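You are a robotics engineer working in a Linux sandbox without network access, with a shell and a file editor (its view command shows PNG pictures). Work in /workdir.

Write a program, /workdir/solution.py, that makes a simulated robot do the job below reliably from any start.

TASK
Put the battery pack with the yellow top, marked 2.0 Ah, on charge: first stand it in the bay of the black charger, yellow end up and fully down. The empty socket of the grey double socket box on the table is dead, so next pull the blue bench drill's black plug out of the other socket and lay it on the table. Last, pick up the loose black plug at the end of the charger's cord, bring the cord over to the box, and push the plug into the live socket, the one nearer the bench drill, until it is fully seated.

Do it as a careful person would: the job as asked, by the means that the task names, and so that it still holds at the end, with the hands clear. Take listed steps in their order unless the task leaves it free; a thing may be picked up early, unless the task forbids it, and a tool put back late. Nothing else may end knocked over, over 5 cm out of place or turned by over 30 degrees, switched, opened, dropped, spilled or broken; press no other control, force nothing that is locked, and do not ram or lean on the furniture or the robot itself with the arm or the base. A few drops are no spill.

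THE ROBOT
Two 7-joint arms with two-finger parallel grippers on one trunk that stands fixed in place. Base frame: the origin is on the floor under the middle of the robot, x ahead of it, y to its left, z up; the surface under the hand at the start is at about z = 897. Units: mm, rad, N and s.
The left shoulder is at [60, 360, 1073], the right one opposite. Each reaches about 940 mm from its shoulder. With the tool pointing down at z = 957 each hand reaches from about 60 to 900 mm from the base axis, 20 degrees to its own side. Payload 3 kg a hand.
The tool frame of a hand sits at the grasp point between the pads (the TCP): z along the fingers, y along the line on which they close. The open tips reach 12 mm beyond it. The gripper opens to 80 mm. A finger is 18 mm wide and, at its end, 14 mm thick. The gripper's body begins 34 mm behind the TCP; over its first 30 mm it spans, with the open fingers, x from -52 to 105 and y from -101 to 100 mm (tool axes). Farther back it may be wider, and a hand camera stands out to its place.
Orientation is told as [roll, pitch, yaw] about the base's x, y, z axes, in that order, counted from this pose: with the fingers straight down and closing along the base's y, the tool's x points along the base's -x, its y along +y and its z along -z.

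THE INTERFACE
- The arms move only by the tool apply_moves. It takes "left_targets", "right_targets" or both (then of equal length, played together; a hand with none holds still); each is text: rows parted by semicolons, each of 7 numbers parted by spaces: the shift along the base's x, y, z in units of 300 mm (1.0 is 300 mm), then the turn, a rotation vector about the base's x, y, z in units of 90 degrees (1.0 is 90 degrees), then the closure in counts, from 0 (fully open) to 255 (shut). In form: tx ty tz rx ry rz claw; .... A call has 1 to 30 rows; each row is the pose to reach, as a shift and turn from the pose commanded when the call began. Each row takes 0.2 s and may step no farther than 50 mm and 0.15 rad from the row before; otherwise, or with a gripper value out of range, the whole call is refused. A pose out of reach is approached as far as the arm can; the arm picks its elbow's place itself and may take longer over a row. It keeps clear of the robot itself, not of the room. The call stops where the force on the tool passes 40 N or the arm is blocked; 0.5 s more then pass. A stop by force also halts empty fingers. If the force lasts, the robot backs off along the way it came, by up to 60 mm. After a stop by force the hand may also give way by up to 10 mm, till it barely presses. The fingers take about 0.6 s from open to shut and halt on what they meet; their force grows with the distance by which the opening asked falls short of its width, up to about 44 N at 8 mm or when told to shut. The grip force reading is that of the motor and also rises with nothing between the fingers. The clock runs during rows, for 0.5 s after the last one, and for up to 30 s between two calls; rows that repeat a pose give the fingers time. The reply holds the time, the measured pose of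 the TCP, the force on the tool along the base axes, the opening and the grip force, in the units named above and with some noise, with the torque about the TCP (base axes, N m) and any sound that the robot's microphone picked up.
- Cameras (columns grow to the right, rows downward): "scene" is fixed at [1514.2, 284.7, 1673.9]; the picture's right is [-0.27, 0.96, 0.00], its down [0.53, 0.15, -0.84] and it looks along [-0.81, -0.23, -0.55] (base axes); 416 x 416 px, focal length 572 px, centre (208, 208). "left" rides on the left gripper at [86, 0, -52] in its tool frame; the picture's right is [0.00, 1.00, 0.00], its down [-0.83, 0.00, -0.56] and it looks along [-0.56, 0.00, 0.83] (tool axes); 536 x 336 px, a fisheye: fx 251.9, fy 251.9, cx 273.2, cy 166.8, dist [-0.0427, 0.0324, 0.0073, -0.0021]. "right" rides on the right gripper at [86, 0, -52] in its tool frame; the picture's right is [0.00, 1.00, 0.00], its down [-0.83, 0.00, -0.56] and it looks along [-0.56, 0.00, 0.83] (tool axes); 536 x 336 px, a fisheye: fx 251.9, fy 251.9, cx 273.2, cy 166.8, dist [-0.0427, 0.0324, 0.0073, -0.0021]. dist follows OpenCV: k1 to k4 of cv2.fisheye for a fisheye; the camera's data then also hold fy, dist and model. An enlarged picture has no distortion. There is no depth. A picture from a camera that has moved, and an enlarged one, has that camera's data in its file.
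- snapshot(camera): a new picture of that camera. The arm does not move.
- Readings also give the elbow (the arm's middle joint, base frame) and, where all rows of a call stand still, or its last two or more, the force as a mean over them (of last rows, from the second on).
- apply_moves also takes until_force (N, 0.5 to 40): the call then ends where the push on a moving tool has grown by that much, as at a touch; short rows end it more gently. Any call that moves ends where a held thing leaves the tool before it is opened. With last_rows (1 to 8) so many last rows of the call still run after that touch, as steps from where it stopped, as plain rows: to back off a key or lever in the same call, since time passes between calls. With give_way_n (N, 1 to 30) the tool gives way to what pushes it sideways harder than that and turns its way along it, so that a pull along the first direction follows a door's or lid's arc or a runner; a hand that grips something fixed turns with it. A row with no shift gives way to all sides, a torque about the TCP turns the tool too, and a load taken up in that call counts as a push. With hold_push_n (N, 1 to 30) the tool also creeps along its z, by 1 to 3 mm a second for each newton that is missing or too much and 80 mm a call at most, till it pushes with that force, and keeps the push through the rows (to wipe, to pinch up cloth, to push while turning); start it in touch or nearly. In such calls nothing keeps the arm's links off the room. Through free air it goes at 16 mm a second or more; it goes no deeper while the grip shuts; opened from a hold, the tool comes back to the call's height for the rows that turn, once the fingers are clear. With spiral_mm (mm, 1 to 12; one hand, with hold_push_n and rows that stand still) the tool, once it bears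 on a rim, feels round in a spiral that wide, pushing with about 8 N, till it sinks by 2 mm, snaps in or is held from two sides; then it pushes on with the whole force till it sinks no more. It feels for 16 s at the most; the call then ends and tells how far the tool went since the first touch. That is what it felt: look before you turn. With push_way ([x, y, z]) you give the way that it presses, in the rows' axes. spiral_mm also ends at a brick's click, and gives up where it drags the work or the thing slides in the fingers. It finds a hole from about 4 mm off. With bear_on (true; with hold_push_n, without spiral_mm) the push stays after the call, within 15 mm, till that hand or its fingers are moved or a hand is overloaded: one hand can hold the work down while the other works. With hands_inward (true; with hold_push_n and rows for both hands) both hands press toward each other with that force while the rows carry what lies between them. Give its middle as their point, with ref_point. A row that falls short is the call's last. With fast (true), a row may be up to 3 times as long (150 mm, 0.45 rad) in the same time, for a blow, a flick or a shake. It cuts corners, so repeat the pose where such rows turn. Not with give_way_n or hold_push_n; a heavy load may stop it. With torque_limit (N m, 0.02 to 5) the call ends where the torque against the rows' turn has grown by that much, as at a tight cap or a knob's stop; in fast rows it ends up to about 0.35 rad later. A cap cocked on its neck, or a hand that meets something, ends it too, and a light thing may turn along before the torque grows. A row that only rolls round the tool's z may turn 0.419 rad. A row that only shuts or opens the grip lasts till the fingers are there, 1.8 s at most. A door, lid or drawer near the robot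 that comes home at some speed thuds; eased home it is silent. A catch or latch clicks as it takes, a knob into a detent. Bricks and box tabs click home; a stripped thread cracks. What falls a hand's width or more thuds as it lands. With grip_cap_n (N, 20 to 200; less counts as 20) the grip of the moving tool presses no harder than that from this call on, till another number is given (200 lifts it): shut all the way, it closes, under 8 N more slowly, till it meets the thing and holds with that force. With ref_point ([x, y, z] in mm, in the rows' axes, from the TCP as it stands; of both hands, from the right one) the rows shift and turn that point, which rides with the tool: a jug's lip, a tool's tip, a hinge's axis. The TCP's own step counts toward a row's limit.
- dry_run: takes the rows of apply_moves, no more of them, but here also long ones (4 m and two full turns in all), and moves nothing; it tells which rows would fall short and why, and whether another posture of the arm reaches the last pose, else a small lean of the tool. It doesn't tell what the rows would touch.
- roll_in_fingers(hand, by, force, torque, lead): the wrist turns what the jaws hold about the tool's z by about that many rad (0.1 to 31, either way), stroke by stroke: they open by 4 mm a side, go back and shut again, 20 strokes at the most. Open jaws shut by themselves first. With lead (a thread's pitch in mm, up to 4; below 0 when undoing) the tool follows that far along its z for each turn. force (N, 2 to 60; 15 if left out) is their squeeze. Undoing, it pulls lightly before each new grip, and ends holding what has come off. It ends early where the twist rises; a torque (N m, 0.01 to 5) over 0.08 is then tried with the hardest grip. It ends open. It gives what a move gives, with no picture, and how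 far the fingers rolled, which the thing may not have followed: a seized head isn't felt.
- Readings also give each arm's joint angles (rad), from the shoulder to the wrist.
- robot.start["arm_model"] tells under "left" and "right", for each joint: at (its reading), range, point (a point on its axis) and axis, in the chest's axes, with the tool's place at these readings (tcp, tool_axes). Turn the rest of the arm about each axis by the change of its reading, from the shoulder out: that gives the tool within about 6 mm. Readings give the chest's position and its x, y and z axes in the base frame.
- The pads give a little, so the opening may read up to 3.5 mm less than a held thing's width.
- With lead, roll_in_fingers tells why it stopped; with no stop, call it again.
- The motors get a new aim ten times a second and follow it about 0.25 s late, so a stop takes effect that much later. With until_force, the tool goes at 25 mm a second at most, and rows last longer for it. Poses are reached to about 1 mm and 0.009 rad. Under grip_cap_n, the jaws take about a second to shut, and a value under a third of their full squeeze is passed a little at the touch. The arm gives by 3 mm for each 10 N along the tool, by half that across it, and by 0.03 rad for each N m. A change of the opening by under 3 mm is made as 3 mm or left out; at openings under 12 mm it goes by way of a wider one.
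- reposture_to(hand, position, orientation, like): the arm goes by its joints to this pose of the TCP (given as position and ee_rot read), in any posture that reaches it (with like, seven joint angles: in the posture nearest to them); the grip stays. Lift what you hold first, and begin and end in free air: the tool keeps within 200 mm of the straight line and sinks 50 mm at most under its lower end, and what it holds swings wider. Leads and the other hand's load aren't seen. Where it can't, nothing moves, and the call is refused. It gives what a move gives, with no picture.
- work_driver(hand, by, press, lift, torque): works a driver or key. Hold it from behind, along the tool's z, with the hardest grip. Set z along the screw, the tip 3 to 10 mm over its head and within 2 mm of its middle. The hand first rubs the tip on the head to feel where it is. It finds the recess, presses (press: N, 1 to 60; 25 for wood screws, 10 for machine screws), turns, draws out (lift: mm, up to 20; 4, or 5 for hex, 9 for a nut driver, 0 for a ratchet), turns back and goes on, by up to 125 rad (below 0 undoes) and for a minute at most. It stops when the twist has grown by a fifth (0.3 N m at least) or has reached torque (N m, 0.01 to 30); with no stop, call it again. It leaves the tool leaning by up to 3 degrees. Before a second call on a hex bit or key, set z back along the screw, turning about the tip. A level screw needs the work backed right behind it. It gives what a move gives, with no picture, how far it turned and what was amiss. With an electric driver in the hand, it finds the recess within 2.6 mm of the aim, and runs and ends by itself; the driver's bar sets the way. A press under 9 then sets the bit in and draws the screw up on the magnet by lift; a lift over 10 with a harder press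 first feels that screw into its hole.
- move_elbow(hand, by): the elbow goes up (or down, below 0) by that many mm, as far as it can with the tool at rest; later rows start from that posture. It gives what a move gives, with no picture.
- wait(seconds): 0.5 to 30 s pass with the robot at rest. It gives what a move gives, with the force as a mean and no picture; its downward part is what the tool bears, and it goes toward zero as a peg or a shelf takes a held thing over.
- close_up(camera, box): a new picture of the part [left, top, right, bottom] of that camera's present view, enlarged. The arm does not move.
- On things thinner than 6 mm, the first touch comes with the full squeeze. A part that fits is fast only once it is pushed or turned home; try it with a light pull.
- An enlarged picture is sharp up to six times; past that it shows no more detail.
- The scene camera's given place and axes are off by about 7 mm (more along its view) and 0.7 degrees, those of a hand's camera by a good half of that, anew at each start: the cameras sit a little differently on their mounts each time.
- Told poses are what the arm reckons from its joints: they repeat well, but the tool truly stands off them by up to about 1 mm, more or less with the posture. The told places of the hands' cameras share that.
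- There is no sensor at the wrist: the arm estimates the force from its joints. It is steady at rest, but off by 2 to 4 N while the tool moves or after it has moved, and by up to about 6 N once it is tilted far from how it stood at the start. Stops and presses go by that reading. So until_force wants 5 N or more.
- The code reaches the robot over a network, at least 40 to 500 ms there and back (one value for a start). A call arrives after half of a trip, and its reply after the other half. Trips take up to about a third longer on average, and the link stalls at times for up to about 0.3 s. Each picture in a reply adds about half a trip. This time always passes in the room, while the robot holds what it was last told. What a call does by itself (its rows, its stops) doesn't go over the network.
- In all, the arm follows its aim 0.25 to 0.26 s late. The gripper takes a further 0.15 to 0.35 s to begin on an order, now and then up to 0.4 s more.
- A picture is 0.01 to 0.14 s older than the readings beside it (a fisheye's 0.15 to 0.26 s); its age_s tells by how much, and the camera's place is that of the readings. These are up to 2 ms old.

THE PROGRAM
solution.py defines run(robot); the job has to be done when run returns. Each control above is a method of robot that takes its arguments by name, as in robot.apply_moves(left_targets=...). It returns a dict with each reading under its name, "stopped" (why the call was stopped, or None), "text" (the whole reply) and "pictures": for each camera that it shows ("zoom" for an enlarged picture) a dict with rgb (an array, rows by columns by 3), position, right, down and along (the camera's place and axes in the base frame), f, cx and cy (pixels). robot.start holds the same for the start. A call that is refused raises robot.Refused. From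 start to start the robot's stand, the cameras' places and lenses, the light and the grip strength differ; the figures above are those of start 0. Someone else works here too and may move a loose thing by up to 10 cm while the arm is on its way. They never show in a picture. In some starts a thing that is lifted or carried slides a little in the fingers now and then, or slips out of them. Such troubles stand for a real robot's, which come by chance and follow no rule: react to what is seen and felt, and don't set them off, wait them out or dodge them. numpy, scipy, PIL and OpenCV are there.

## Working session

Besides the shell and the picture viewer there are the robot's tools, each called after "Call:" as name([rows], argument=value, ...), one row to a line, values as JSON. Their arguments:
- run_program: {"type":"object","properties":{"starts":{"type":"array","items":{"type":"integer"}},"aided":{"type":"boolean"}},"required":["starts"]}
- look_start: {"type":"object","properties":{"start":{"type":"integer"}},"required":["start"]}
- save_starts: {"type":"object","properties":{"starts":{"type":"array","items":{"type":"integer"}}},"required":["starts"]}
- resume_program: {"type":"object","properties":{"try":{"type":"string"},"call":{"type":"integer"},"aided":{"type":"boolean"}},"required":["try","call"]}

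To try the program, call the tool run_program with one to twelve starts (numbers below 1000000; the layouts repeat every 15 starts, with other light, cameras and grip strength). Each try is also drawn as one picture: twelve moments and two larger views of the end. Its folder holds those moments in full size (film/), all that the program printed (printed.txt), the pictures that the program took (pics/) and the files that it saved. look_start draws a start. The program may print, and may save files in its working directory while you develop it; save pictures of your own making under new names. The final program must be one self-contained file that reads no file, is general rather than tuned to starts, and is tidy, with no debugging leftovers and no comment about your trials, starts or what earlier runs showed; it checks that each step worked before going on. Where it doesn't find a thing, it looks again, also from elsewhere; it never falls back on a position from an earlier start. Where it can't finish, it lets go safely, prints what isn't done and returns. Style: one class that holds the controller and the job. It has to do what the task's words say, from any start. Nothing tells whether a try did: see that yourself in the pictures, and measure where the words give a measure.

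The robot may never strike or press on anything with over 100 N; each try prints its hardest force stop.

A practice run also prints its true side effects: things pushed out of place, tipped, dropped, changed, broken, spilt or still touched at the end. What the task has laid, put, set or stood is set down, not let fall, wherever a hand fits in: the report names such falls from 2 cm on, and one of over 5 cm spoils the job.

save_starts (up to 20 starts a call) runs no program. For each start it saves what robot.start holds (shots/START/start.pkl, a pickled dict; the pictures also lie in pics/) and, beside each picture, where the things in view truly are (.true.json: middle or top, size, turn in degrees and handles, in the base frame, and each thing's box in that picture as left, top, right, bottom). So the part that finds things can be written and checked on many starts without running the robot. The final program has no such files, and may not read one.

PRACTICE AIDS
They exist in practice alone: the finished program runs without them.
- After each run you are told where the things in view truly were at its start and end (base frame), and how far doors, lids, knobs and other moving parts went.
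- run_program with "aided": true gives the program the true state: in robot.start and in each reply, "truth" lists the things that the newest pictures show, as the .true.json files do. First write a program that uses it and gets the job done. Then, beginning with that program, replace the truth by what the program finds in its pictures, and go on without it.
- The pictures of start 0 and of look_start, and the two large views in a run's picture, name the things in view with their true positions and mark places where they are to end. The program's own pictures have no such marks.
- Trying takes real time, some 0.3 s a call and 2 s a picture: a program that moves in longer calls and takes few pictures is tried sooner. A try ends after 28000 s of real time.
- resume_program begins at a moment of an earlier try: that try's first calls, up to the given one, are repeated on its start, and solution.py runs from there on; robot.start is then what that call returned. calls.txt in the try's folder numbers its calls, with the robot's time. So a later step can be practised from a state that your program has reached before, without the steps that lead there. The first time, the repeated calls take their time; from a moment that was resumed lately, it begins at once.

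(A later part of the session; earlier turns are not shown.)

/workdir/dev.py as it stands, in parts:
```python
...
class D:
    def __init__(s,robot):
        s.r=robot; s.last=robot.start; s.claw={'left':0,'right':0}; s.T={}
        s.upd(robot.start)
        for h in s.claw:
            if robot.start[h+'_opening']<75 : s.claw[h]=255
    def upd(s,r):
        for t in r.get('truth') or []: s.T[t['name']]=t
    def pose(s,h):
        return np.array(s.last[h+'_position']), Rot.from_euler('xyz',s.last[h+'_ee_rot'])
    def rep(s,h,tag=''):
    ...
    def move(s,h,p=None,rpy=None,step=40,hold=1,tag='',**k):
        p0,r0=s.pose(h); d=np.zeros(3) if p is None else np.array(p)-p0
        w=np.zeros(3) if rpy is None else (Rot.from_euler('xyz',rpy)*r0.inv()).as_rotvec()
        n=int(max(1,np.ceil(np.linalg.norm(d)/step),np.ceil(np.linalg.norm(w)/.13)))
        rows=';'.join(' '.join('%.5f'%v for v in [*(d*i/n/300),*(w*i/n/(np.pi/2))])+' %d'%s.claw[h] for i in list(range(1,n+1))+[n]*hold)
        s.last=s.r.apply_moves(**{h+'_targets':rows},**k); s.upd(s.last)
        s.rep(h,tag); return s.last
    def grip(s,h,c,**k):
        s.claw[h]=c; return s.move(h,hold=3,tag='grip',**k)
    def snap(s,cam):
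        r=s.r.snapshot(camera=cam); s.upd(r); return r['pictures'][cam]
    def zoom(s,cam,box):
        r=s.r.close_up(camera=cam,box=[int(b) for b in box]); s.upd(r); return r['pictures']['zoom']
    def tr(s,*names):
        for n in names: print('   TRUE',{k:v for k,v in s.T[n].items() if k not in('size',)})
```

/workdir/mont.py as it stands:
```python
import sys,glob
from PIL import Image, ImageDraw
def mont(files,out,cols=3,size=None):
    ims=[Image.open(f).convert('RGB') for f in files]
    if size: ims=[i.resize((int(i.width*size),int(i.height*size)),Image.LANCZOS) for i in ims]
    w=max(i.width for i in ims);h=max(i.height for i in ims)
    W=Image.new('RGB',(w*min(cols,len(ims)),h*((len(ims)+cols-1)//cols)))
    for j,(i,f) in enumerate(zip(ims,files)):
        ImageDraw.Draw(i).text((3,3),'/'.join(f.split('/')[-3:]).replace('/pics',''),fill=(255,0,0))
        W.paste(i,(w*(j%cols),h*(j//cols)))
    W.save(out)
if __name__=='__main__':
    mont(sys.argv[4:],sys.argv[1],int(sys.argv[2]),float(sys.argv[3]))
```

View /workdir/view/m.png

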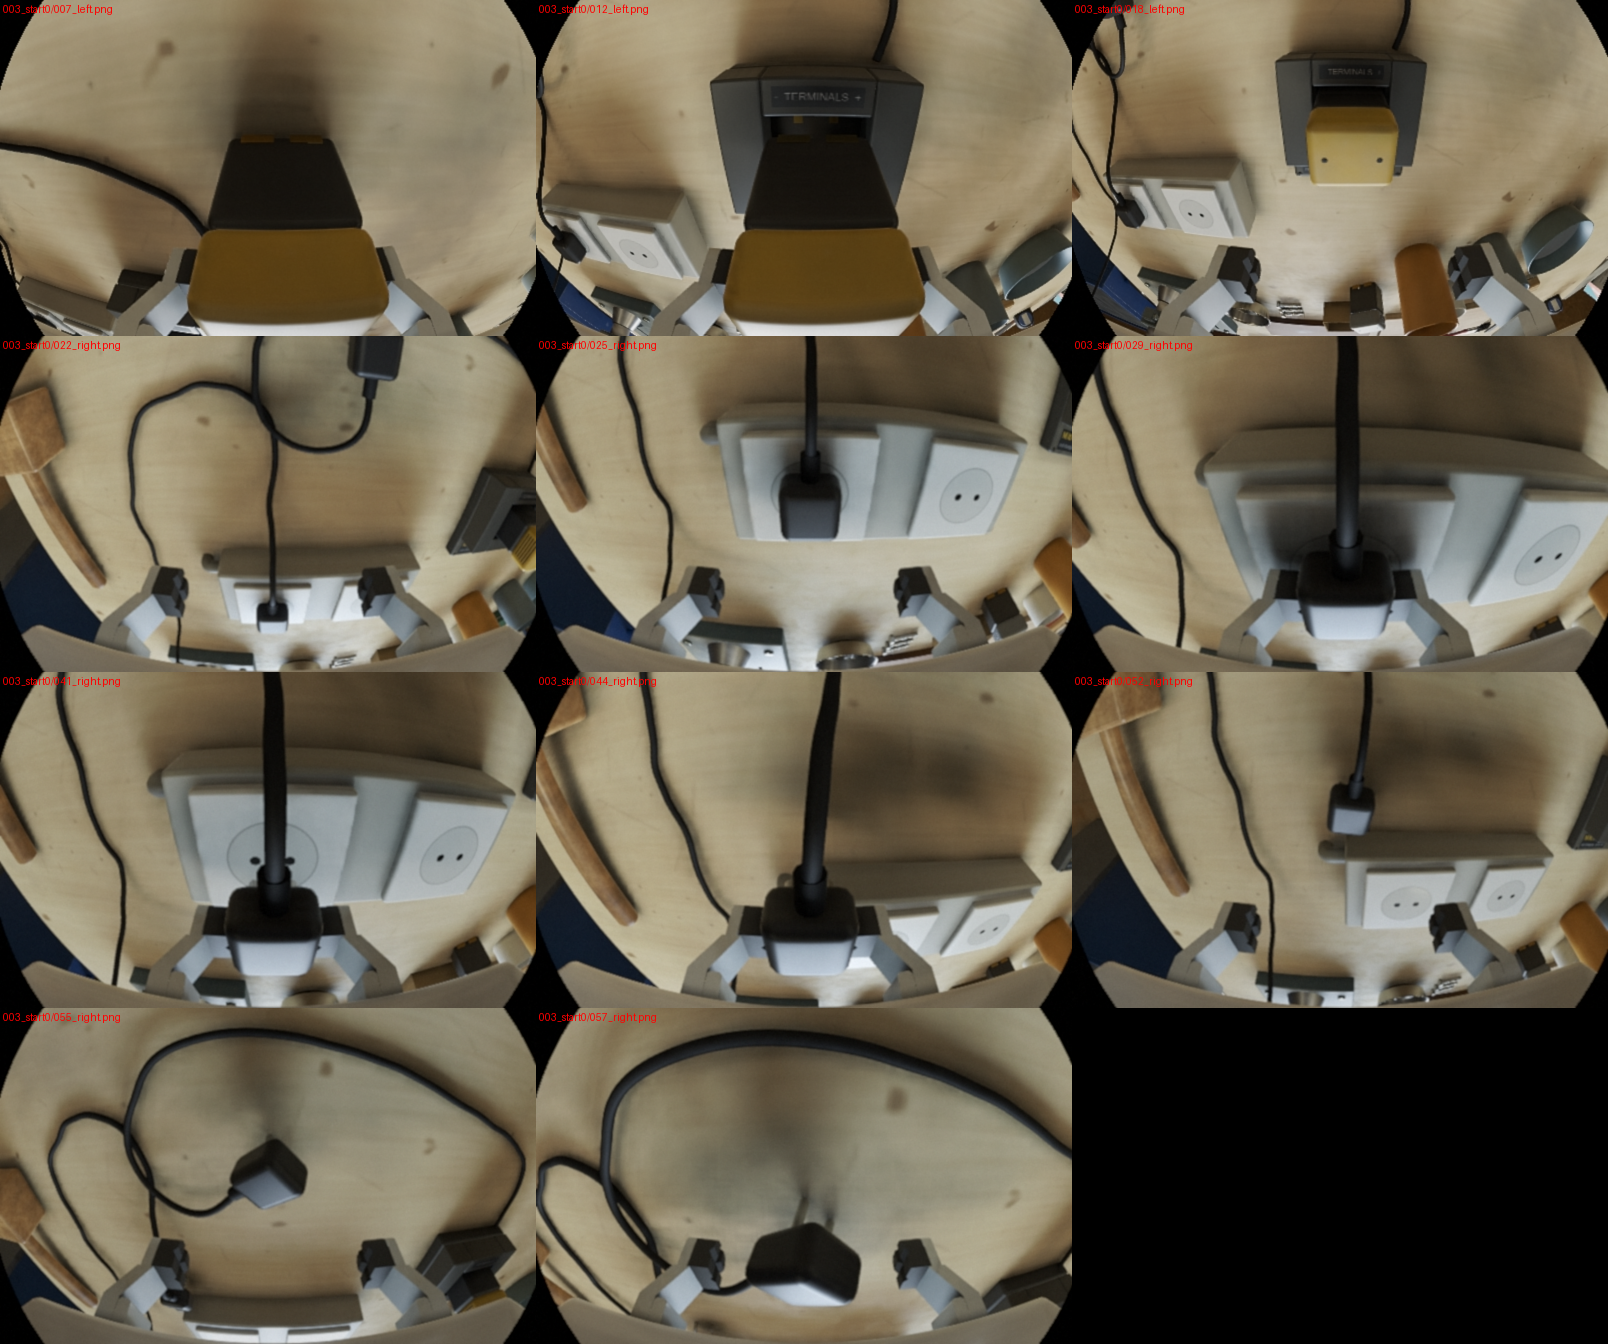

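View /workdir/view/m2.png

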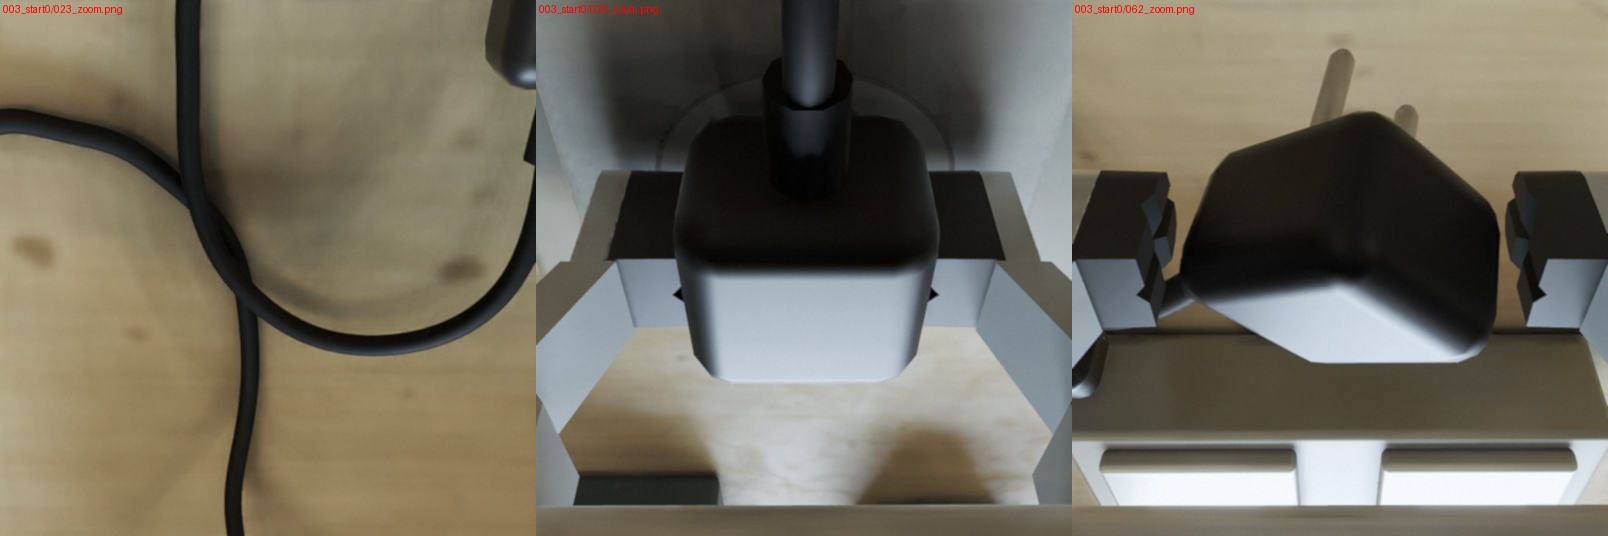

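```bash
cd /workdir; cat > solution.py <<'E'
import sys; sys.path.insert(0,'/workdir')
from dev import *
def run(robot):
    d=D(robot); T=d.T
    d.move('left',[450,380,1150],(0,0,0))
    p=np.array(T['drill plug']['centre'])
    d.move('right',[p[0],p[1],1030],(0,0,0))
    d.move('right',[p[0],p[1],966],(0,0,0),step=20)
    d.grip('right',255)
    d.move('right',[p[0],p[1],998],(0,0,0),step=4)
    d.tr('drill plug','charger plug')
    q=p+[-75,-95,0]
    d.move('right',[q[0],q[1],998],(0,0,-.3),step=15)
    d.tr('drill plug','charger plug')
    d.move('right',[q[0],q[1],940],(0,0,-.3),step=15)
    d.move('right',[q[0],q[1],925],(0,0,-.3),step=2,until_force=5)
    d.grip('right',80)
    d.move('right',[q[0],q[1],1050],(0,0,-.3),step=25)
    d.claw['right']=0
    d.move('right',[620,-130,1120],(0,0,0))
    d.snap('right'); d.tr('charger plug','drill plug')
    c=np.array(T['charger plug']['centre']); yaw=np.radians(T['charger plug']['yaw']+90); t=np.radians(T['charger plug']['tilt'])
    R=Rot.from_euler('xyz',(0,-t,yaw)); up=R.apply([0,0,1])
    d.move('right',c+up*120,(0,0,yaw/2))
    d.move('right',c+up*90,(0,-t,yaw))
    d.snap('right'); d.tr('charger plug')
    d.move('right',c+up*11,(0,-t,yaw),step=20)
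    d.snap('right'); d.tr('charger plug')
    d.grip('right',255); d.zoom('right',[190,170,356,336]); d.tr('charger plug')
    d.move('right',[c[0],c[1],960],(0,0,yaw),step=20)
    d.zoom('right',[190,170,356,336]); d.tr('charger plug')
    m=(c+p)/2
    d.move('right',[m[0],m[1],1000],(0,0,yaw/2),step=20); d.snap('right')
    d.move('right',[p[0],p[1],1000],(0,0,0),step=20); d.snap('right')
    d.move('right',[p[0],p[1],990],(0,0,0),step=20)
    d.zoom('right',[190,170,356,336]); d.tr('charger plug','battery charger','drill plug')
    d.snap('scene')
E
```

```text
(no output)
```

Call:
run_program(starts=[0], aided=true)

```text
start 0: the program ran to its end; ended at 47 s after 28 calls; force stops 0; side effects: charger plug is still touched; picture: runs/004_start0/film.png
truly, at the start (base frame, mm): battery pack middle [510.0, 270.0, 943.0], turned 90.0 degrees; charger bay top [680.0, 170.0, 918.0], turned 90.0 degrees; drill plug middle [800.0, -140.0, 955.0], turned -90.0 degrees; charger plug middle [533.0, -69.0, 919.0], turned 91.0 degrees; socket middle [800.0, -140.0, 940.0], turned 90.0 degrees; drill cord middle [770.0, -244.0, 966.0]; battery charger middle [697.0, 170.0, 922.0], turned 90.0 degrees; charger cord middle [536.0, 12.0, 905.0]; wooden mallet middle [690.0, -430.0, 927.0], turned -180.0 degrees; wood oil beaker middle [950.0, 290.0, 967.0], turned 99.0 degrees; brush pot middle [940.0, 430.0, 952.0], turned 114.0 degrees
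truly, at the end (base frame, mm): battery pack middle [510.0, 270.0, 943.0], turned 90.0 degrees; charger bay top [680.0, 170.0, 918.0], turned 90.0 degrees; drill plug middle [728.0, -230.0, 918.0], turned -115.0 degrees; charger plug middle [800.0, -140.0, 979.0], turned -90.0 degrees; socket middle [800.0, -140.0, 940.0], turned 90.0 degrees; drill cord middle [732.0, -258.0, 968.0]; charger cord middle [577.0, 5.0, 924.0]; battery charger middle [697.0, 170.0, 922.0], turned 90.0 degrees; wooden mallet middle [690.0, -430.0, 927.0], turned -180.0 degrees; safety goggles middle [550.0, 650.0, 934.0], turned 90.0 degrees; steel parts dish middle [1180.0, -70.0, 918.0], turned 90.0 degrees; bolt middle [1145.0, 40.0, 906.0], turned 90.0 degrees; bolt middle [1173.0, 40.0, 906.0], turned 94.0 degrees; battery pack middle [1060.0, 210.0, 943.0], turned 115.0 degrees; bolt middle [1201.0, 40.0, 906.0], turned 98.0 degrees
2, 1.3] M [-0.04, -0.12, 0.03] op 54.6 gf 0.0 stop None {}
 right t 22.2 p [724.7, -234.8, 1049.7] r [-0.002, 0.004, -0.293] F [-1.3, 0.7, 0.9] M [0.01, -0.23, -0.17] op 54.6 gf 0.0 stop None {}
 right t 24.2 p [620.0, -130.3, 1120.5] r [-0.002, -0.005, -0.007] F [0.7, 0.0, 0.3] M [0.01, -0.14, -0.08] op 79.5 gf 0.0 stop None {}
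   TRUE {'name': 'charger plug', 'centre': [532.0, -76.0, 918.0], 'yaw': 54.0, 'tilt': 22, 'foot_top_z': [890.0, 946.0]}
   TRUE {'name': 'drill plug', 'centre': [728.0, -230.0, 918.0], 'yaw': -115.0, 'tilt': 18, 'foot_top_z': [891.0, 946.0]}
 right t 27.6 p [568.6, -102.6, 1029.3] r [-0.002, 0.004, 1.263] F [0.2, 0.6, 2.3] M [-0.02, -0.13, -0.09] op 79.5 gf 0.0 stop None {}
 right t 30.8 p [559.5, -95.8, 1000.8] r [0.007, -0.386, 2.51] F [-0.7, -0.6, 0.5] M [0.14, -0.23, -0.13] op 79.5 gf 0.1 stop None {}
   TRUE {'name': 'charger plug', 'centre': [532.0, -76.0, 918.0], 'yaw': 54.0, 'tilt': 22, 'foot_top_z': [890.0, 946.0]}
 right t 33.0 p [534.8, -77.8, 928.6] r [-0.003, -0.388, 2.514] F [0.2, 0.1, 1.2] M [0.1, -0.14, -0.02] op 79.5 gf 0.0 stop None {}
   TRUE {'name': 'charger plug', 'centre': [532.0, -76.0, 918.0], 'yaw': 54.0, 'tilt': 22, 'foot_top_z': [890.0, 946.0]}
grip right t 35.9 p [534.8, -77.9, 928.7] r [-0.003, -0.388, 2.514] F [0.3, 0.0, 1.2] M [0.11, -0.13, -0.02] op 35.5 gf 43.6 stop None {}
   TRUE {'name': 'charger plug', 'centre': [532.0, -76.0, 918.0], 'yaw': 54.0, 'tilt': 22, 'foot_top_z': [890.0, 946.0]}
 right t 37.9 p [531.8, -76.6, 960.0] r [-0.003, 0.003, 2.516] F [0.4, 0.8, 0.0] M [0.08, -0.04, -0.13] op 35.5 gf 44.4 stop None {}
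   TRUE {'name': 'charger plug', 'centre': [533.0, -77.0, 949.0], 'yaw': 54.0, 'tilt': 0, 'foot_top_z': [926.0, 971.0]}
 right t 41.3 p [667.0, -107.8, 999.9] r [-0.002, -0.003, 1.257] F [-1.3, 0.6, 0.8] M [0.04, -0.26, -0.12] op 35.5 gf 44.4 stop None {}
 right t 44.6 p [798.8, -140.1, 999.7] r [0.007, 0.005, -0.003] F [0.1, 0.4, 0.0] M [-0.02, -0.07, -0.04] op 35.5 gf 43.5 stop None {}
 right t 46.2 p [800.6, -139.8, 990.0] r [-0.002, 0.0, -0.002] F [0.3, 0.4, 1.4] M [-0.05, 0.03, 0.04] op 35.5 gf 43.7 stop None {}
   TRUE {'name': 'charger plug', 'centre': [800.0, -140.0, 979.0], 'yaw': -90.0, 'tilt': 0, 'foot_top_z': [956.0, 1002.0]}
   TRUE {'name': 'battery charger', 'centre': [697.0, 170.0, 922.0], 'yaw': 90.0, 'tilt': 0, 'foot_top_z': [897.0, 947.0]}
   TRUE {'name': 'drill plug', 'centre': [728.0, -230.0, 918.0], 'yaw': -115.0, 'tilt': 20, 'foot_top_z': [890.0, 946.0]}
```

```bash
cd /workdir; cut -c1-200 runs/004_start0/printed.txt | head -14; P=runs/004_start0/pics; python3 mont.py view/m.png 3 1 $P/0[1-9]*_right.png $P/0[1-9]*_scene.png $P/*zoom.png
```

```text
 left t 2.1 p [450.0, 379.4, 1149.6] r [0.0, -0.002, 0.002] F [3.0, 0.4, -0.4] M [0.07, 0.39, 0.0] op 80.0 gf 0.2 stop None {}
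 right t 4.8 p [800.1, -140.2, 1029.7] r [0.0, 0.0, 0.002] F [-0.7, 1.5, 1.2] M [-0.11, -0.28, -0.11] op 80.0 gf 0.0 stop None {}
 right t 6.6 p [799.8, -140.3, 966.2] r [0.0, 0.0, 0.0] F [-0.7, -0.1, 1.5] M [0.09, -0.04, 0.0] op 80.0 gf 0.0 stop None {}
grip right t 8.8 p [799.7, -140.0, 966.4] r [0.0, 0.0, 0.0] F [-0.5, 0.8, 1.5] M [0.1, -0.08, -0.07] op 35.5 gf 43.8 stop None {}
 right t 11.3 p [800.3, -140.6, 997.9] r [0.0, 0.0, 0.0] F [-0.1, 0.0, -0.6] M [0.07, -0.11, -0.06] op 35.5 gf 44.0 stop None {'heard': 'pop'}
   TRUE {'name': 'drill plug', 'centre': [800.0, -140.0, 986.0], 'yaw': -90.0, 'tilt': 0, 'foot_top_z': [964.0, 1009.0]}
   TRUE {'name': 'charger plug', 'centre': [532.0, -69.0, 919.0], 'yaw': 93.0, 'tilt': 4, 'foot_top_z': [895.0, 943.0]}
 right t 14.3 p [724.4, -235.2, 998.4] r [-0.002, 0.002, -0.302] F [-0.7, 0.2, 0.7] M [0.19, -0.17, -0.18] op 35.5 gf 43.8 stop None {}
   TRUE {'name': 'drill plug', 'centre': [725.0, -235.0, 987.0], 'yaw': -107.0, 'tilt': 0, 'foot_top_z': [964.0, 1009.0]}
   TRUE {'name': 'charger plug', 'centre': [531.0, -72.0, 919.0], 'yaw': 64.0, 'tilt': 11, 'foot_top_z': [893.0, 945.0]}
 right t 16.0 p [725.7, -235.1, 939.7] r [0.003, -0.001, -0.302] F [0.9, -1.4, 0.9] M [0.29, -0.17, -0.1] op 35.5 gf 43.5 stop None {}
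 right t 18.2 p [725.2, -234.4, 930.9] r [0.002, -0.001, -0.302] F [0.4, 0.2, 1.7] M [-0.02, -0.07, 0.02] op 35.5 gf 43.9 stop stopped in row 7 (right hand): the force on the tool changed by as much a
grip right t 20.2 p [725.2, -234.5, 931.0] r [0.002, -0.001, -0.302] F [0.1, 0.2, 1.3] M [-0.04, -0.12, 0.03] op 54.6 gf 0.0 stop None {}
 right t 22.2 p [724.7, -234.8, 1049.7] r [-0.002, 0.004, -0.293] F [-1.3, 0.7, 0.9] M [0.01, -0.23, -0.17] op 54.6 gf 0.0 stop None {}
```

View /workdir/view/m.png

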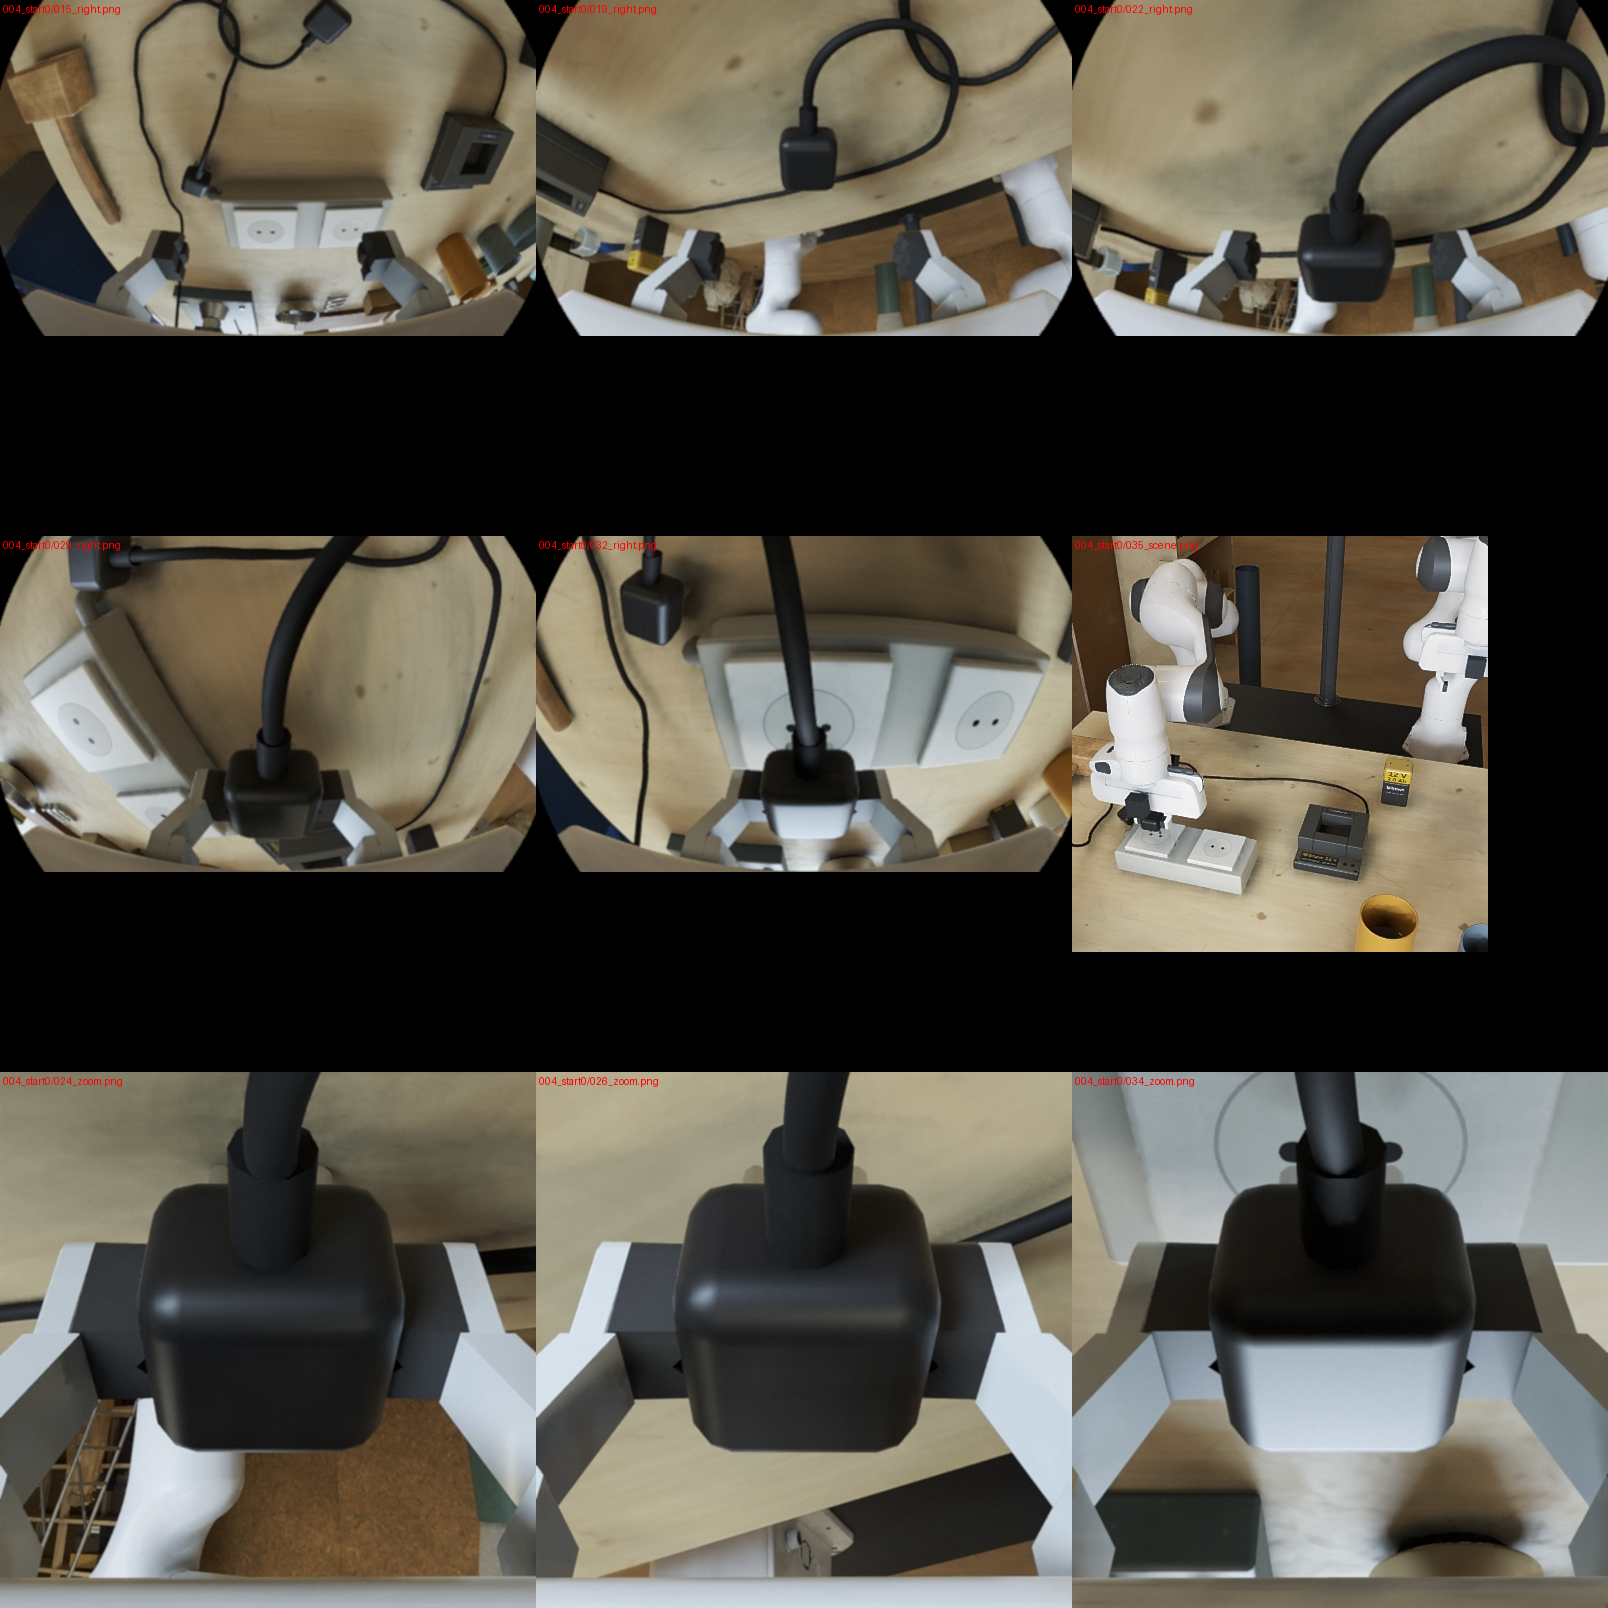

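```bash
cd /workdir; tail -4 runs/004_start0/calls.txt; cat > solution.py <<'E'
import sys; sys.path.insert(0,'/workdir')
from dev import *
def run(robot):
    d=D(robot); T=d.T
    p=np.array([800.,-140,0])
    for off in [(4,0),(3,0),(2,0),(1.5,0),(1,0),(0,3),(0,2),(0,1),(0,0)]:
        print('OFF',off)
        q=p+[*off,0]
        d.move('right',q+[0,0,988],(0,0,0),step=5)
        d.move('right',q+[0,0,988],(0,0,0),step=5)
        d.tr('charger plug')
        d.move('right',q+[0,0,972],(0,0,0),step=1.5,until_force=8)
        d.tr('charger plug')
        d.move('right',d.pose('right')[0]*[1,1,0]+[0,0,988],(0,0,0),step=5)
    d.move('right',p+[0,0,975],(0,0,0),step=1.5,until_force=8)
    for i in range(9):
        d.move('right',d.pose('right')[0]+[0,0,-4],(0,0,0),step=2,until_force=30)
        d.tr('charger plug')
        if d.last['right_ft_force'][2]>28: break
    d.zoom('right',[190,170,356,336])
    d.grip('right',0)
    d.move('right',p+[0,0,1060],(0,0,0))
    d.snap('right');d.tr('charger plug')
E
```

```text
25 44.9 s snapshot
26 46.2 s apply_moves
27 46.5 s close_up
28 46.9 s snapshot
```

Call:
resume_program(try="004_start0", call=26, aided=true)

```text
start 0: the program ran to its end; ended at 122 s after 48 calls; force stops 0; side effects: none; picture: runs/005_start0/film.png
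truly, at the start (base frame, mm): battery pack middle [510.0, 270.0, 943.0], turned 90.0 degrees; charger bay top [680.0, 170.0, 918.0], turned 90.0 degrees; drill plug middle [800.0, -140.0, 955.0], turned -90.0 degrees; charger plug middle [533.0, -69.0, 919.0], turned 91.0 degrees; socket middle [800.0, -140.0, 940.0], turned 90.0 degrees; drill cord middle [770.0, -244.0, 966.0]; battery charger middle [697.0, 170.0, 922.0], turned 90.0 degrees; charger cord middle [536.0, 12.0, 905.0]; wooden mallet middle [690.0, -430.0, 927.0], turned -180.0 degrees; wood oil beaker middle [950.0, 290.0, 967.0], turned 99.0 degrees; brush pot middle [940.0, 430.0, 952.0], turned 114.0 degrees
truly, at the end (base frame, mm): battery pack middle [510.0, 270.0, 943.0], turned 90.0 degrees; charger bay top [680.0, 170.0, 918.0], turned 90.0 degrees; drill plug middle [728.0, -230.0, 918.0], turned -115.0 degrees; charger plug middle [800.0, -140.0, 955.0], turned -90.0 degrees; socket middle [800.0, -140.0, 940.0], turned 90.0 degrees; drill cord middle [732.0, -258.0, 968.0]; charger cord middle [580.0, 3.0, 916.0]; battery charger middle [697.0, 170.0, 922.0], turned 90.0 degrees; wooden mallet middle [690.0, -430.0, 927.0], turned -180.0 degrees; safety goggles middle [550.0, 650.0, 934.0], turned 90.0 degrees; steel parts dish middle [1180.0, -70.0, 918.0], turned 90.0 degrees; bolt middle [1145.0, 40.0, 906.0], turned 90.0 degrees; bolt middle [1173.0, 40.0, 906.0], turned 94.0 degrees; battery pack middle [1060.0, 210.0, 943.0], turned 115.0 degrees
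944.0, 989.0]}
 right t 103.6 p [800.9, -139.9, 988.7] r [0.001, 0.002, 0.0] F [0.4, -0.6, 0.9] M [0.06, -0.15, 0.05] op 35.5 gf 44.5 stop None {}
 right t 106.6 p [800.7, -140.2, 978.6] r [0.004, -0.005, 0.0] F [1.7, 0.8, 6.7] M [-0.09, -0.16, -0.14] op 35.5 gf 43.8 stop None {}
 right t 108.0 p [800.6, -140.0, 973.8] r [-0.007, -0.005, 0.0] F [2.7, -0.3, 5.5] M [0.17, -0.18, -0.07] op 35.5 gf 43.5 stop None {}
   TRUE {'name': 'charger plug', 'centre': [800.0, -140.0, 963.0], 'yaw': -90.0, 'tilt': 0, 'foot_top_z': [940.0, 985.0]}
 right t 109.5 p [800.9, -140.3, 972.2] r [0.002, -0.002, -0.001] F [1.1, 0.4, 9.1] M [-0.05, -0.25, -0.04] op 35.5 gf 44.4 stop None {}
   TRUE {'name': 'charger plug', 'centre': [800.0, -140.0, 961.0], 'yaw': -90.0, 'tilt': 0, 'foot_top_z': [938.0, 984.0]}
 right t 110.8 p [800.8, -140.4, 971.4] r [0.002, -0.002, -0.001] F [-0.6, 0.1, 14.2] M [-0.09, -0.2, -0.06] op 35.5 gf 44.1 stop None {}
   TRUE {'name': 'charger plug', 'centre': [800.0, -140.0, 960.0], 'yaw': -90.0, 'tilt': 0, 'foot_top_z': [937.0, 983.0]}
 right t 112.2 p [801.0, -140.1, 970.5] r [-0.002, 0.003, -0.002] F [-1.7, 0.2, 19.5] M [-0.17, -0.16, -0.06] op 35.5 gf 43.5 stop None {}
   TRUE {'name': 'charger plug', 'centre': [800.0, -140.0, 959.0], 'yaw': -90.0, 'tilt': 1, 'foot_top_z': [937.0, 982.0]}
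 right t 113.7 p [800.9, -140.1, 970.0] r [0.0, 0.003, -0.002] F [-3.0, -0.3, 23.9] M [-0.16, -0.13, -0.06] op 35.5 gf 43.9 stop None {}
   TRUE {'name': 'charger plug', 'centre': [800.0, -140.0, 959.0], 'yaw': -90.0, 'tilt': 0, 'foot_top_z': [936.0, 981.0]}
 right t 115.0 p [800.8, -140.0, 965.8] r [0.0, -0.005, 0.003] F [-3.7, -1.7, 25.1] M [-0.06, -0.07, -0.13] op 35.5 gf 43.5 stop None {'heard': 'snap'}
   TRUE {'name': 'charger plug', 'centre': [800.0, -140.0, 954.0], 'yaw': -90.0, 'tilt': 0, 'foot_top_z': [932.0, 977.0]}
 right t 116.5 p [800.9, -140.0, 965.7] r [0.0, -0.005, 0.001] F [-8.1, -3.3, 31.1] M [0.04, -0.22, -0.07] op 35.5 gf 43.8 stop None {}
   TRUE {'name': 'charger plug', 'centre': [800.0, -140.0, 954.0], 'yaw': -90.0, 'tilt': 0, 'foot_top_z': [932.0, 977.0]}
grip right t 120.2 p [800.8, -140.0, 965.7] r [0.0, -0.005, 0.0] F [-1.4, -0.8, 3.3] M [0.05, -0.23, -0.05] op 80.0 gf 0.1 stop None {}
 right t 121.9 p [798.9, -140.2, 1040.9] r [0.004, 0.012, 0.0] F [0.5, 1.0, 0.4] M [-0.05, -0.02, -0.05] op 80.0 gf 0.0 stop None {}
   TRUE {'name': 'charger plug', 'centre': [800.0, -140.0, 955.0], 'yaw': -90.0, 'tilt': 0, 'foot_top_z': [932.0, 977.0]}
```

```bash
cd /workdir; cut -c1-170 runs/005_start0/printed.txt | head -56 | sed "s/'name': 'charger plug', //"
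```

```text
OFF (4, 0)
 right t 47.4 p [803.7, -140.0, 987.8] r [-0.002, 0.0, -0.002] F [-0.7, 0.6, 0.4] M [-0.1, -0.15, -0.05] op 35.5 gf 44.2 stop None {}
 right t 48.6 p [803.7, -140.0, 988.0] r [-0.002, 0.0, -0.002] F [-0.7, 0.6, 0.4] M [-0.1, -0.15, -0.04] op 35.5 gf 43.6 stop None {}
   TRUE {'centre': [803.0, -140.0, 977.0], 'yaw': -90.0, 'tilt': 0, 'foot_top_z': [954.0, 999.0]}
 right t 50.9 p [804.3, -139.9, 984.7] r [-0.002, 0.0, -0.002] F [-0.8, 0.3, 1.4] M [0.0, -0.19, -0.02] op 35.5 gf 44.2 stop stopped in row 7 (right hand): the force on t
   TRUE {'centre': [804.0, -140.0, 974.0], 'yaw': -90.0, 'tilt': 0, 'foot_top_z': [951.0, 996.0]}
 right t 52.0 p [804.3, -140.2, 987.9] r [0.007, 0.002, 0.009] F [-0.6, -0.2, 0.2] M [0.09, -0.09, -0.01] op 35.5 gf 43.6 stop None {}
OFF (3, 0)
 right t 53.2 p [803.2, -139.2, 988.5] r [-0.002, 0.0, 0.002] F [-0.7, 0.3, 0.3] M [-0.01, -0.15, -0.09] op 35.5 gf 44.4 stop None {}
 right t 54.4 p [803.4, -140.5, 986.8] r [-0.002, 0.0, -0.007] F [-1.2, 0.6, 0.5] M [-0.06, -0.1, -0.07] op 35.5 gf 44.0 stop None {}
   TRUE {'centre': [803.0, -140.0, 976.0], 'yaw': -90.0, 'tilt': 0, 'foot_top_z': [953.0, 998.0]}
 right t 56.6 p [802.0, -140.3, 983.5] r [-0.002, 0.0, -0.007] F [-1.5, 0.2, 1.5] M [-0.01, -0.18, -0.06] op 35.5 gf 43.9 stop stopped in row 7 (right hand): the force on
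   TRUE {'centre': [801.0, -140.0, 972.0], 'yaw': -90.0, 'tilt': 0, 'foot_top_z': [950.0, 995.0]}
 right t 57.7 p [802.5, -140.2, 987.8] r [0.0, -0.009, 0.004] F [-1.5, 0.7, 0.6] M [-0.02, -0.13, -0.07] op 35.5 gf 44.1 stop None {}
OFF (2, 0)
 right t 58.9 p [802.7, -140.3, 987.7] r [0.005, 0.002, 0.005] F [0.2, -0.7, 1.1] M [0.15, -0.02, -0.05] op 35.5 gf 44.2 stop None {}
 right t 60.1 p [801.9, -139.8, 988.4] r [-0.002, -0.002, -0.004] F [-0.9, 1.1, 1.0] M [-0.09, -0.28, -0.09] op 35.5 gf 44.0 stop None {}
   TRUE {'centre': [801.0, -140.0, 977.0], 'yaw': -90.0, 'tilt': 0, 'foot_top_z': [955.0, 1000.0]}
 right t 62.9 p [801.3, -139.8, 978.4] r [-0.001, 0.005, -0.004] F [-0.4, -0.2, 0.8] M [0.11, -0.07, -0.07] op 35.5 gf 43.9 stop stopped in row 11 (right hand): the force
   TRUE {'centre': [800.0, -140.0, 967.0], 'yaw': -90.0, 'tilt': 1, 'foot_top_z': [944.0, 990.0]}
 right t 64.3 p [802.5, -140.3, 987.6] r [0.0, 0.0, 0.009] F [-0.9, 0.3, -0.2] M [0.03, -0.19, 0.02] op 35.5 gf 44.5 stop None {}
OFF (1.5, 0)
 right t 65.5 p [801.1, -139.4, 988.4] r [0.0, 0.0, 0.0] F [-1.0, -0.5, -0.3] M [0.09, -0.17, -0.13] op 35.5 gf 43.8 stop None {}
 right t 66.7 p [801.3, -140.6, 987.9] r [0.0, 0.0, 0.0] F [-1.9, -0.6, 0.0] M [0.13, -0.2, -0.1] op 35.5 gf 44.2 stop None {}
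   TRUE {'centre': [801.0, -140.0, 977.0], 'yaw': -90.0, 'tilt': 0, 'foot_top_z': [954.0, 999.0]}
 right t 69.6 p [801.0, -140.0, 978.2] r [0.0, 0.002, -0.002] F [-1.0, 1.1, 0.3] M [-0.04, -0.15, -0.12] op 35.5 gf 43.8 stop stopped in row 11 (right hand): the force on
   TRUE {'centre': [800.0, -140.0, 967.0], 'yaw': -90.0, 'tilt': 0, 'foot_top_z': [944.0, 990.0]}
 right t 71.0 p [802.0, -140.0, 987.6] r [0.0, 0.0, 0.0] F [-0.4, -0.1, 1.2] M [-0.09, -0.08, -0.08] op 35.5 gf 43.6 stop None {}
OFF (1, 0)
 right t 72.2 p [801.1, -140.3, 988.3] r [0.0, 0.0, 0.0] F [0.1, 0.4, -0.8] M [-0.05, -0.04, -0.1] op 35.5 gf 43.8 stop None {}
 right t 73.4 p [801.2, -140.3, 988.3] r [0.0, 0.0, 0.0] F [0.0, 0.4, -0.8] M [-0.05, -0.04, -0.1] op 35.5 gf 44.2 stop None {}
   TRUE {'centre': [800.0, -140.0, 977.0], 'yaw': -90.0, 'tilt': 0, 'foot_top_z': [955.0, 1000.0]}
 right t 76.3 p [800.7, -139.9, 978.7] r [0.002, -0.005, -0.002] F [0.1, 0.3, 1.8] M [-0.07, -0.18, -0.06] op 35.5 gf 43.6 stop stopped in row 10 (right hand): the force 
   TRUE {'centre': [800.0, -140.0, 967.0], 'yaw': -90.0, 'tilt': 0, 'foot_top_z': [945.0, 990.0]}
 right t 77.7 p [800.4, -140.1, 988.0] r [0.0, 0.004, 0.0] F [-0.5, -0.1, 0.7] M [0.03, -0.13, 0.03] op 35.5 gf 44.3 stop None {}
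OFF (0, 3)
 right t 78.8 p [799.9, -137.1, 987.8] r [0.0, 0.004, 0.0] F [-0.7, -0.7, 0.1] M [0.09, -0.37, -0.04] op 35.5 gf 43.6 stop None {}
 right t 80.0 p [799.7, -137.2, 988.4] r [0.001, -0.005, 0.0] F [-1.1, 0.3, 0.4] M [0.0, -0.2, 0.01] op 35.5 gf 43.7 stop None {}
   TRUE {'centre': [799.0, -137.0, 977.0], 'yaw': -90.0, 'tilt': 0, 'foot_top_z': [954.0, 1000.0]}
 right t 82.3 p [799.8, -137.3, 984.9] r [0.001, -0.005, 0.0] F [-1.0, -0.2, 1.6] M [0.05, -0.25, -0.08] op 35.5 gf 44.1 stop stopped in row 7 (right hand): the force on 
   TRUE {'centre': [799.0, -137.0, 973.0], 'yaw': -90.0, 'tilt': 0, 'foot_top_z': [951.0, 996.0]}
 right t 83.5 p [799.9, -137.2, 987.3] r [-0.002, 0.002, 0.002] F [-0.2, 0.6, 0.9] M [-0.05, -0.01, 0.02] op 35.5 gf 44.3 stop None {}
OFF (0, 2)
 right t 84.6 p [800.2, -138.3, 988.3] r [-0.002, 0.002, 0.002] F [-0.8, 0.4, 1.0] M [-0.09, -0.06, -0.05] op 35.5 gf 44.1 stop None {}
 right t 85.8 p [800.0, -137.1, 988.0] r [-0.002, 0.002, -0.005] F [-0.1, -0.4, 0.6] M [-0.05, -0.01, 0.0] op 35.5 gf 44.0 stop None {}
   TRUE {'centre': [799.0, -137.0, 977.0], 'yaw': -90.0, 'tilt': 0, 'foot_top_z': [954.0, 999.0]}
 right t 88.7 p [800.6, -139.6, 978.4] r [0.002, -0.009, -0.002] F [0.5, -2.5, 2.7] M [0.05, -0.08, -0.07] op 35.5 gf 44.6 stop stopped in row 10 (right hand): the force 
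   TRUE {'centre': [800.0, -140.0, 967.0], 'yaw': -90.0, 'tilt': 0, 'foot_top_z': [945.0, 990.0]}
 right t 90.1 p [800.0, -138.1, 988.0] r [0.003, 0.011, 0.002] F [-0.5, -0.5, 0.3] M [0.17, -0.16, -0.06] op 35.5 gf 44.0 stop None {}
OFF (0, 1)
 right t 91.2 p [800.2, -139.0, 987.9] r [-0.003, 0.0, 0.002] F [-1.0, 1.0, 0.4] M [-0.03, -0.17, -0.06] op 35.5 gf 44.1 stop None {}
 right t 92.4 p [800.2, -138.9, 987.9] r [-0.003, 0.0, 0.002] F [-1.0, 1.0, 0.4] M [-0.04, -0.17, -0.06] op 35.5 gf 43.8 stop None {}
   TRUE {'centre': [800.0, -139.0, 977.0], 'yaw': -89.0, 'tilt': 0, 'foot_top_z': [954.0, 999.0]}
 right t 95.3 p [800.8, -140.0, 978.8] r [0.002, -0.009, -0.005] F [0.8, -2.9, 1.4] M [0.15, -0.11, 0.0] op 35.5 gf 44.4 stop stopped in row 11 (right hand): the force on
   TRUE {'centre': [800.0, -140.0, 967.0], 'yaw': -90.0, 'tilt': 0, 'foot_top_z': [945.0, 990.0]}
 right t 96.7 p [799.0, -138.4, 988.1] r [0.002, 0.003, -0.003] F [-0.9, -1.1, -0.5] M [0.11, -0.31, -0.07] op 35.5 gf 43.8 stop None {}
```

```bash
cd /workdir; sed -i "s/for t in r.get('truth') or \[\]: s.T\[t\['name'\]\]=t/for t in r.get('truth') or []:\n            if t['name']=='battery pack' and t['centre'][0]>950: continue\n            s.T[t['name']]=t/" dev.py
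cat > solution.py <<'E'
import sys; sys.path.insert(0,'/workdir')
from dev import *
class E(D):
    prev={}
    def rep(s,h,tag=''):
        l=s.last; out=[]
        for n in ['battery pack','battery charger','socket','drill plug','charger plug','wooden mallet']:
            t=s.T.get(n)
            if t is None: continue
            v=(*map(int,t['centre']),int(t['yaw']),t['tilt'])
            if s.prev.get(n)!=v: out.append(f'{n}:{v}')
            s.prev[n]=v
        print(tag,h[0],l['time_s'],l[h+'_position'],'op',l[h+'_opening'],'Fz',l[h+'_ft_force'][2],l.get('heard',''),(l['stopped'] or '')[:110],' '.join(out))
def run(robot):
    d=E(robot); T=d.T
    C=lambda n: np.array(T[n].get('centre',T[n].get('top')))
    d.rep('left')
    for i in range(2):
        b=C('battery pack'); yaw=np.radians(T['battery pack']['yaw']-90)
        d.move('left',[b[0],b[1],1040],(0,0,yaw),tag='over')
    d.move('left',[b[0],b[1],967],(0,0,yaw),step=25)
    d.grip('left',255)
    d.move('left',[b[0],b[1],967+62],(0,0,yaw),step=25,tag='lift')
    for i in range(2):
        bay=C('charger bay'); yaw=np.radians(T['charger bay']['yaw']-90)
        d.move('left',[bay[0],bay[1],967+62],(0,0,yaw),step=25,tag='carry')
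    if d.last['left_opening']>30:
        d.move('left',[bay[0],bay[1],967+21-6],(0,0,yaw),step=4,until_force=10,tag='put')
    d.grip('left',0)
    d.move('left',[bay[0],bay[1],1100],(0,0,0))
    d.move('left',[480,380,1150],(0,0,0))
    p=C('socket')*[1,1,0]
    d.move('right',[p[0],p[1],1030],(0,0,0))
    d.move('right',[p[0],p[1],966],(0,0,0),step=20)
    d.grip('right',255)
    d.move('right',[p[0],p[1],994],(0,0,0),step=4,tag='pull')
    q=p+[-85,-70,0]
    d.move('right',[q[0],q[1],994],(0,0,0),step=15,tag='carry')
    if d.last['right_opening']>30:
        d.move('right',[q[0],q[1],940],(0,0,0),step=15)
        d.move('right',[q[0],q[1],925],(0,0,0),step=2,until_force=5)
    d.grip('right',80)
    d.move('right',[q[0],q[1],1050],(0,0,0),step=25)
    d.claw['right']=0
    for i in range(3):
        c=C('charger plug'); yaw=np.radians(T['charger plug']['yaw']+90); t=np.radians(min(25,T['charger plug']['tilt']))
        R=Rot.from_euler('xyz',(0,-t,yaw)); up=R.apply([0,0,1])
        d.move('right',c+up*(90 if i else 120),(0,-t,yaw) if i else (0,0,yaw/2),tag='over')
    d.move('right',c+up*11,(0,-t,yaw),step=20)
    d.grip('right',255)
    d.move('right',[c[0],c[1],950],(0,0,yaw),step=20,tag='lift')
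    m=(c+p)/2
    d.move('right',[m[0],m[1],992],(0,0,yaw/2),step=20,tag='carry')
    d.move('right',[p[0],p[1],992],(0,0,0),step=20,tag='carry')
    d.move('right',[p[0],p[1],992],(0,0,0),step=20,tag='carry')
    if d.last['right_opening']>30:
        e=(p-C('charger plug'))*[1,1,0]; q=d.pose('right')[0]*[1,1,0]+e
        d.move('right',q+[0,0,989],(0,0,0),step=20)
        d.move('right',q+[0,0,955],(0,0,0),step=2,until_force=30,tag='push')
    d.grip('right',0)
    d.move('right',p+[0,0,1060],(0,0,0))
E
```

```text
(no output)
```

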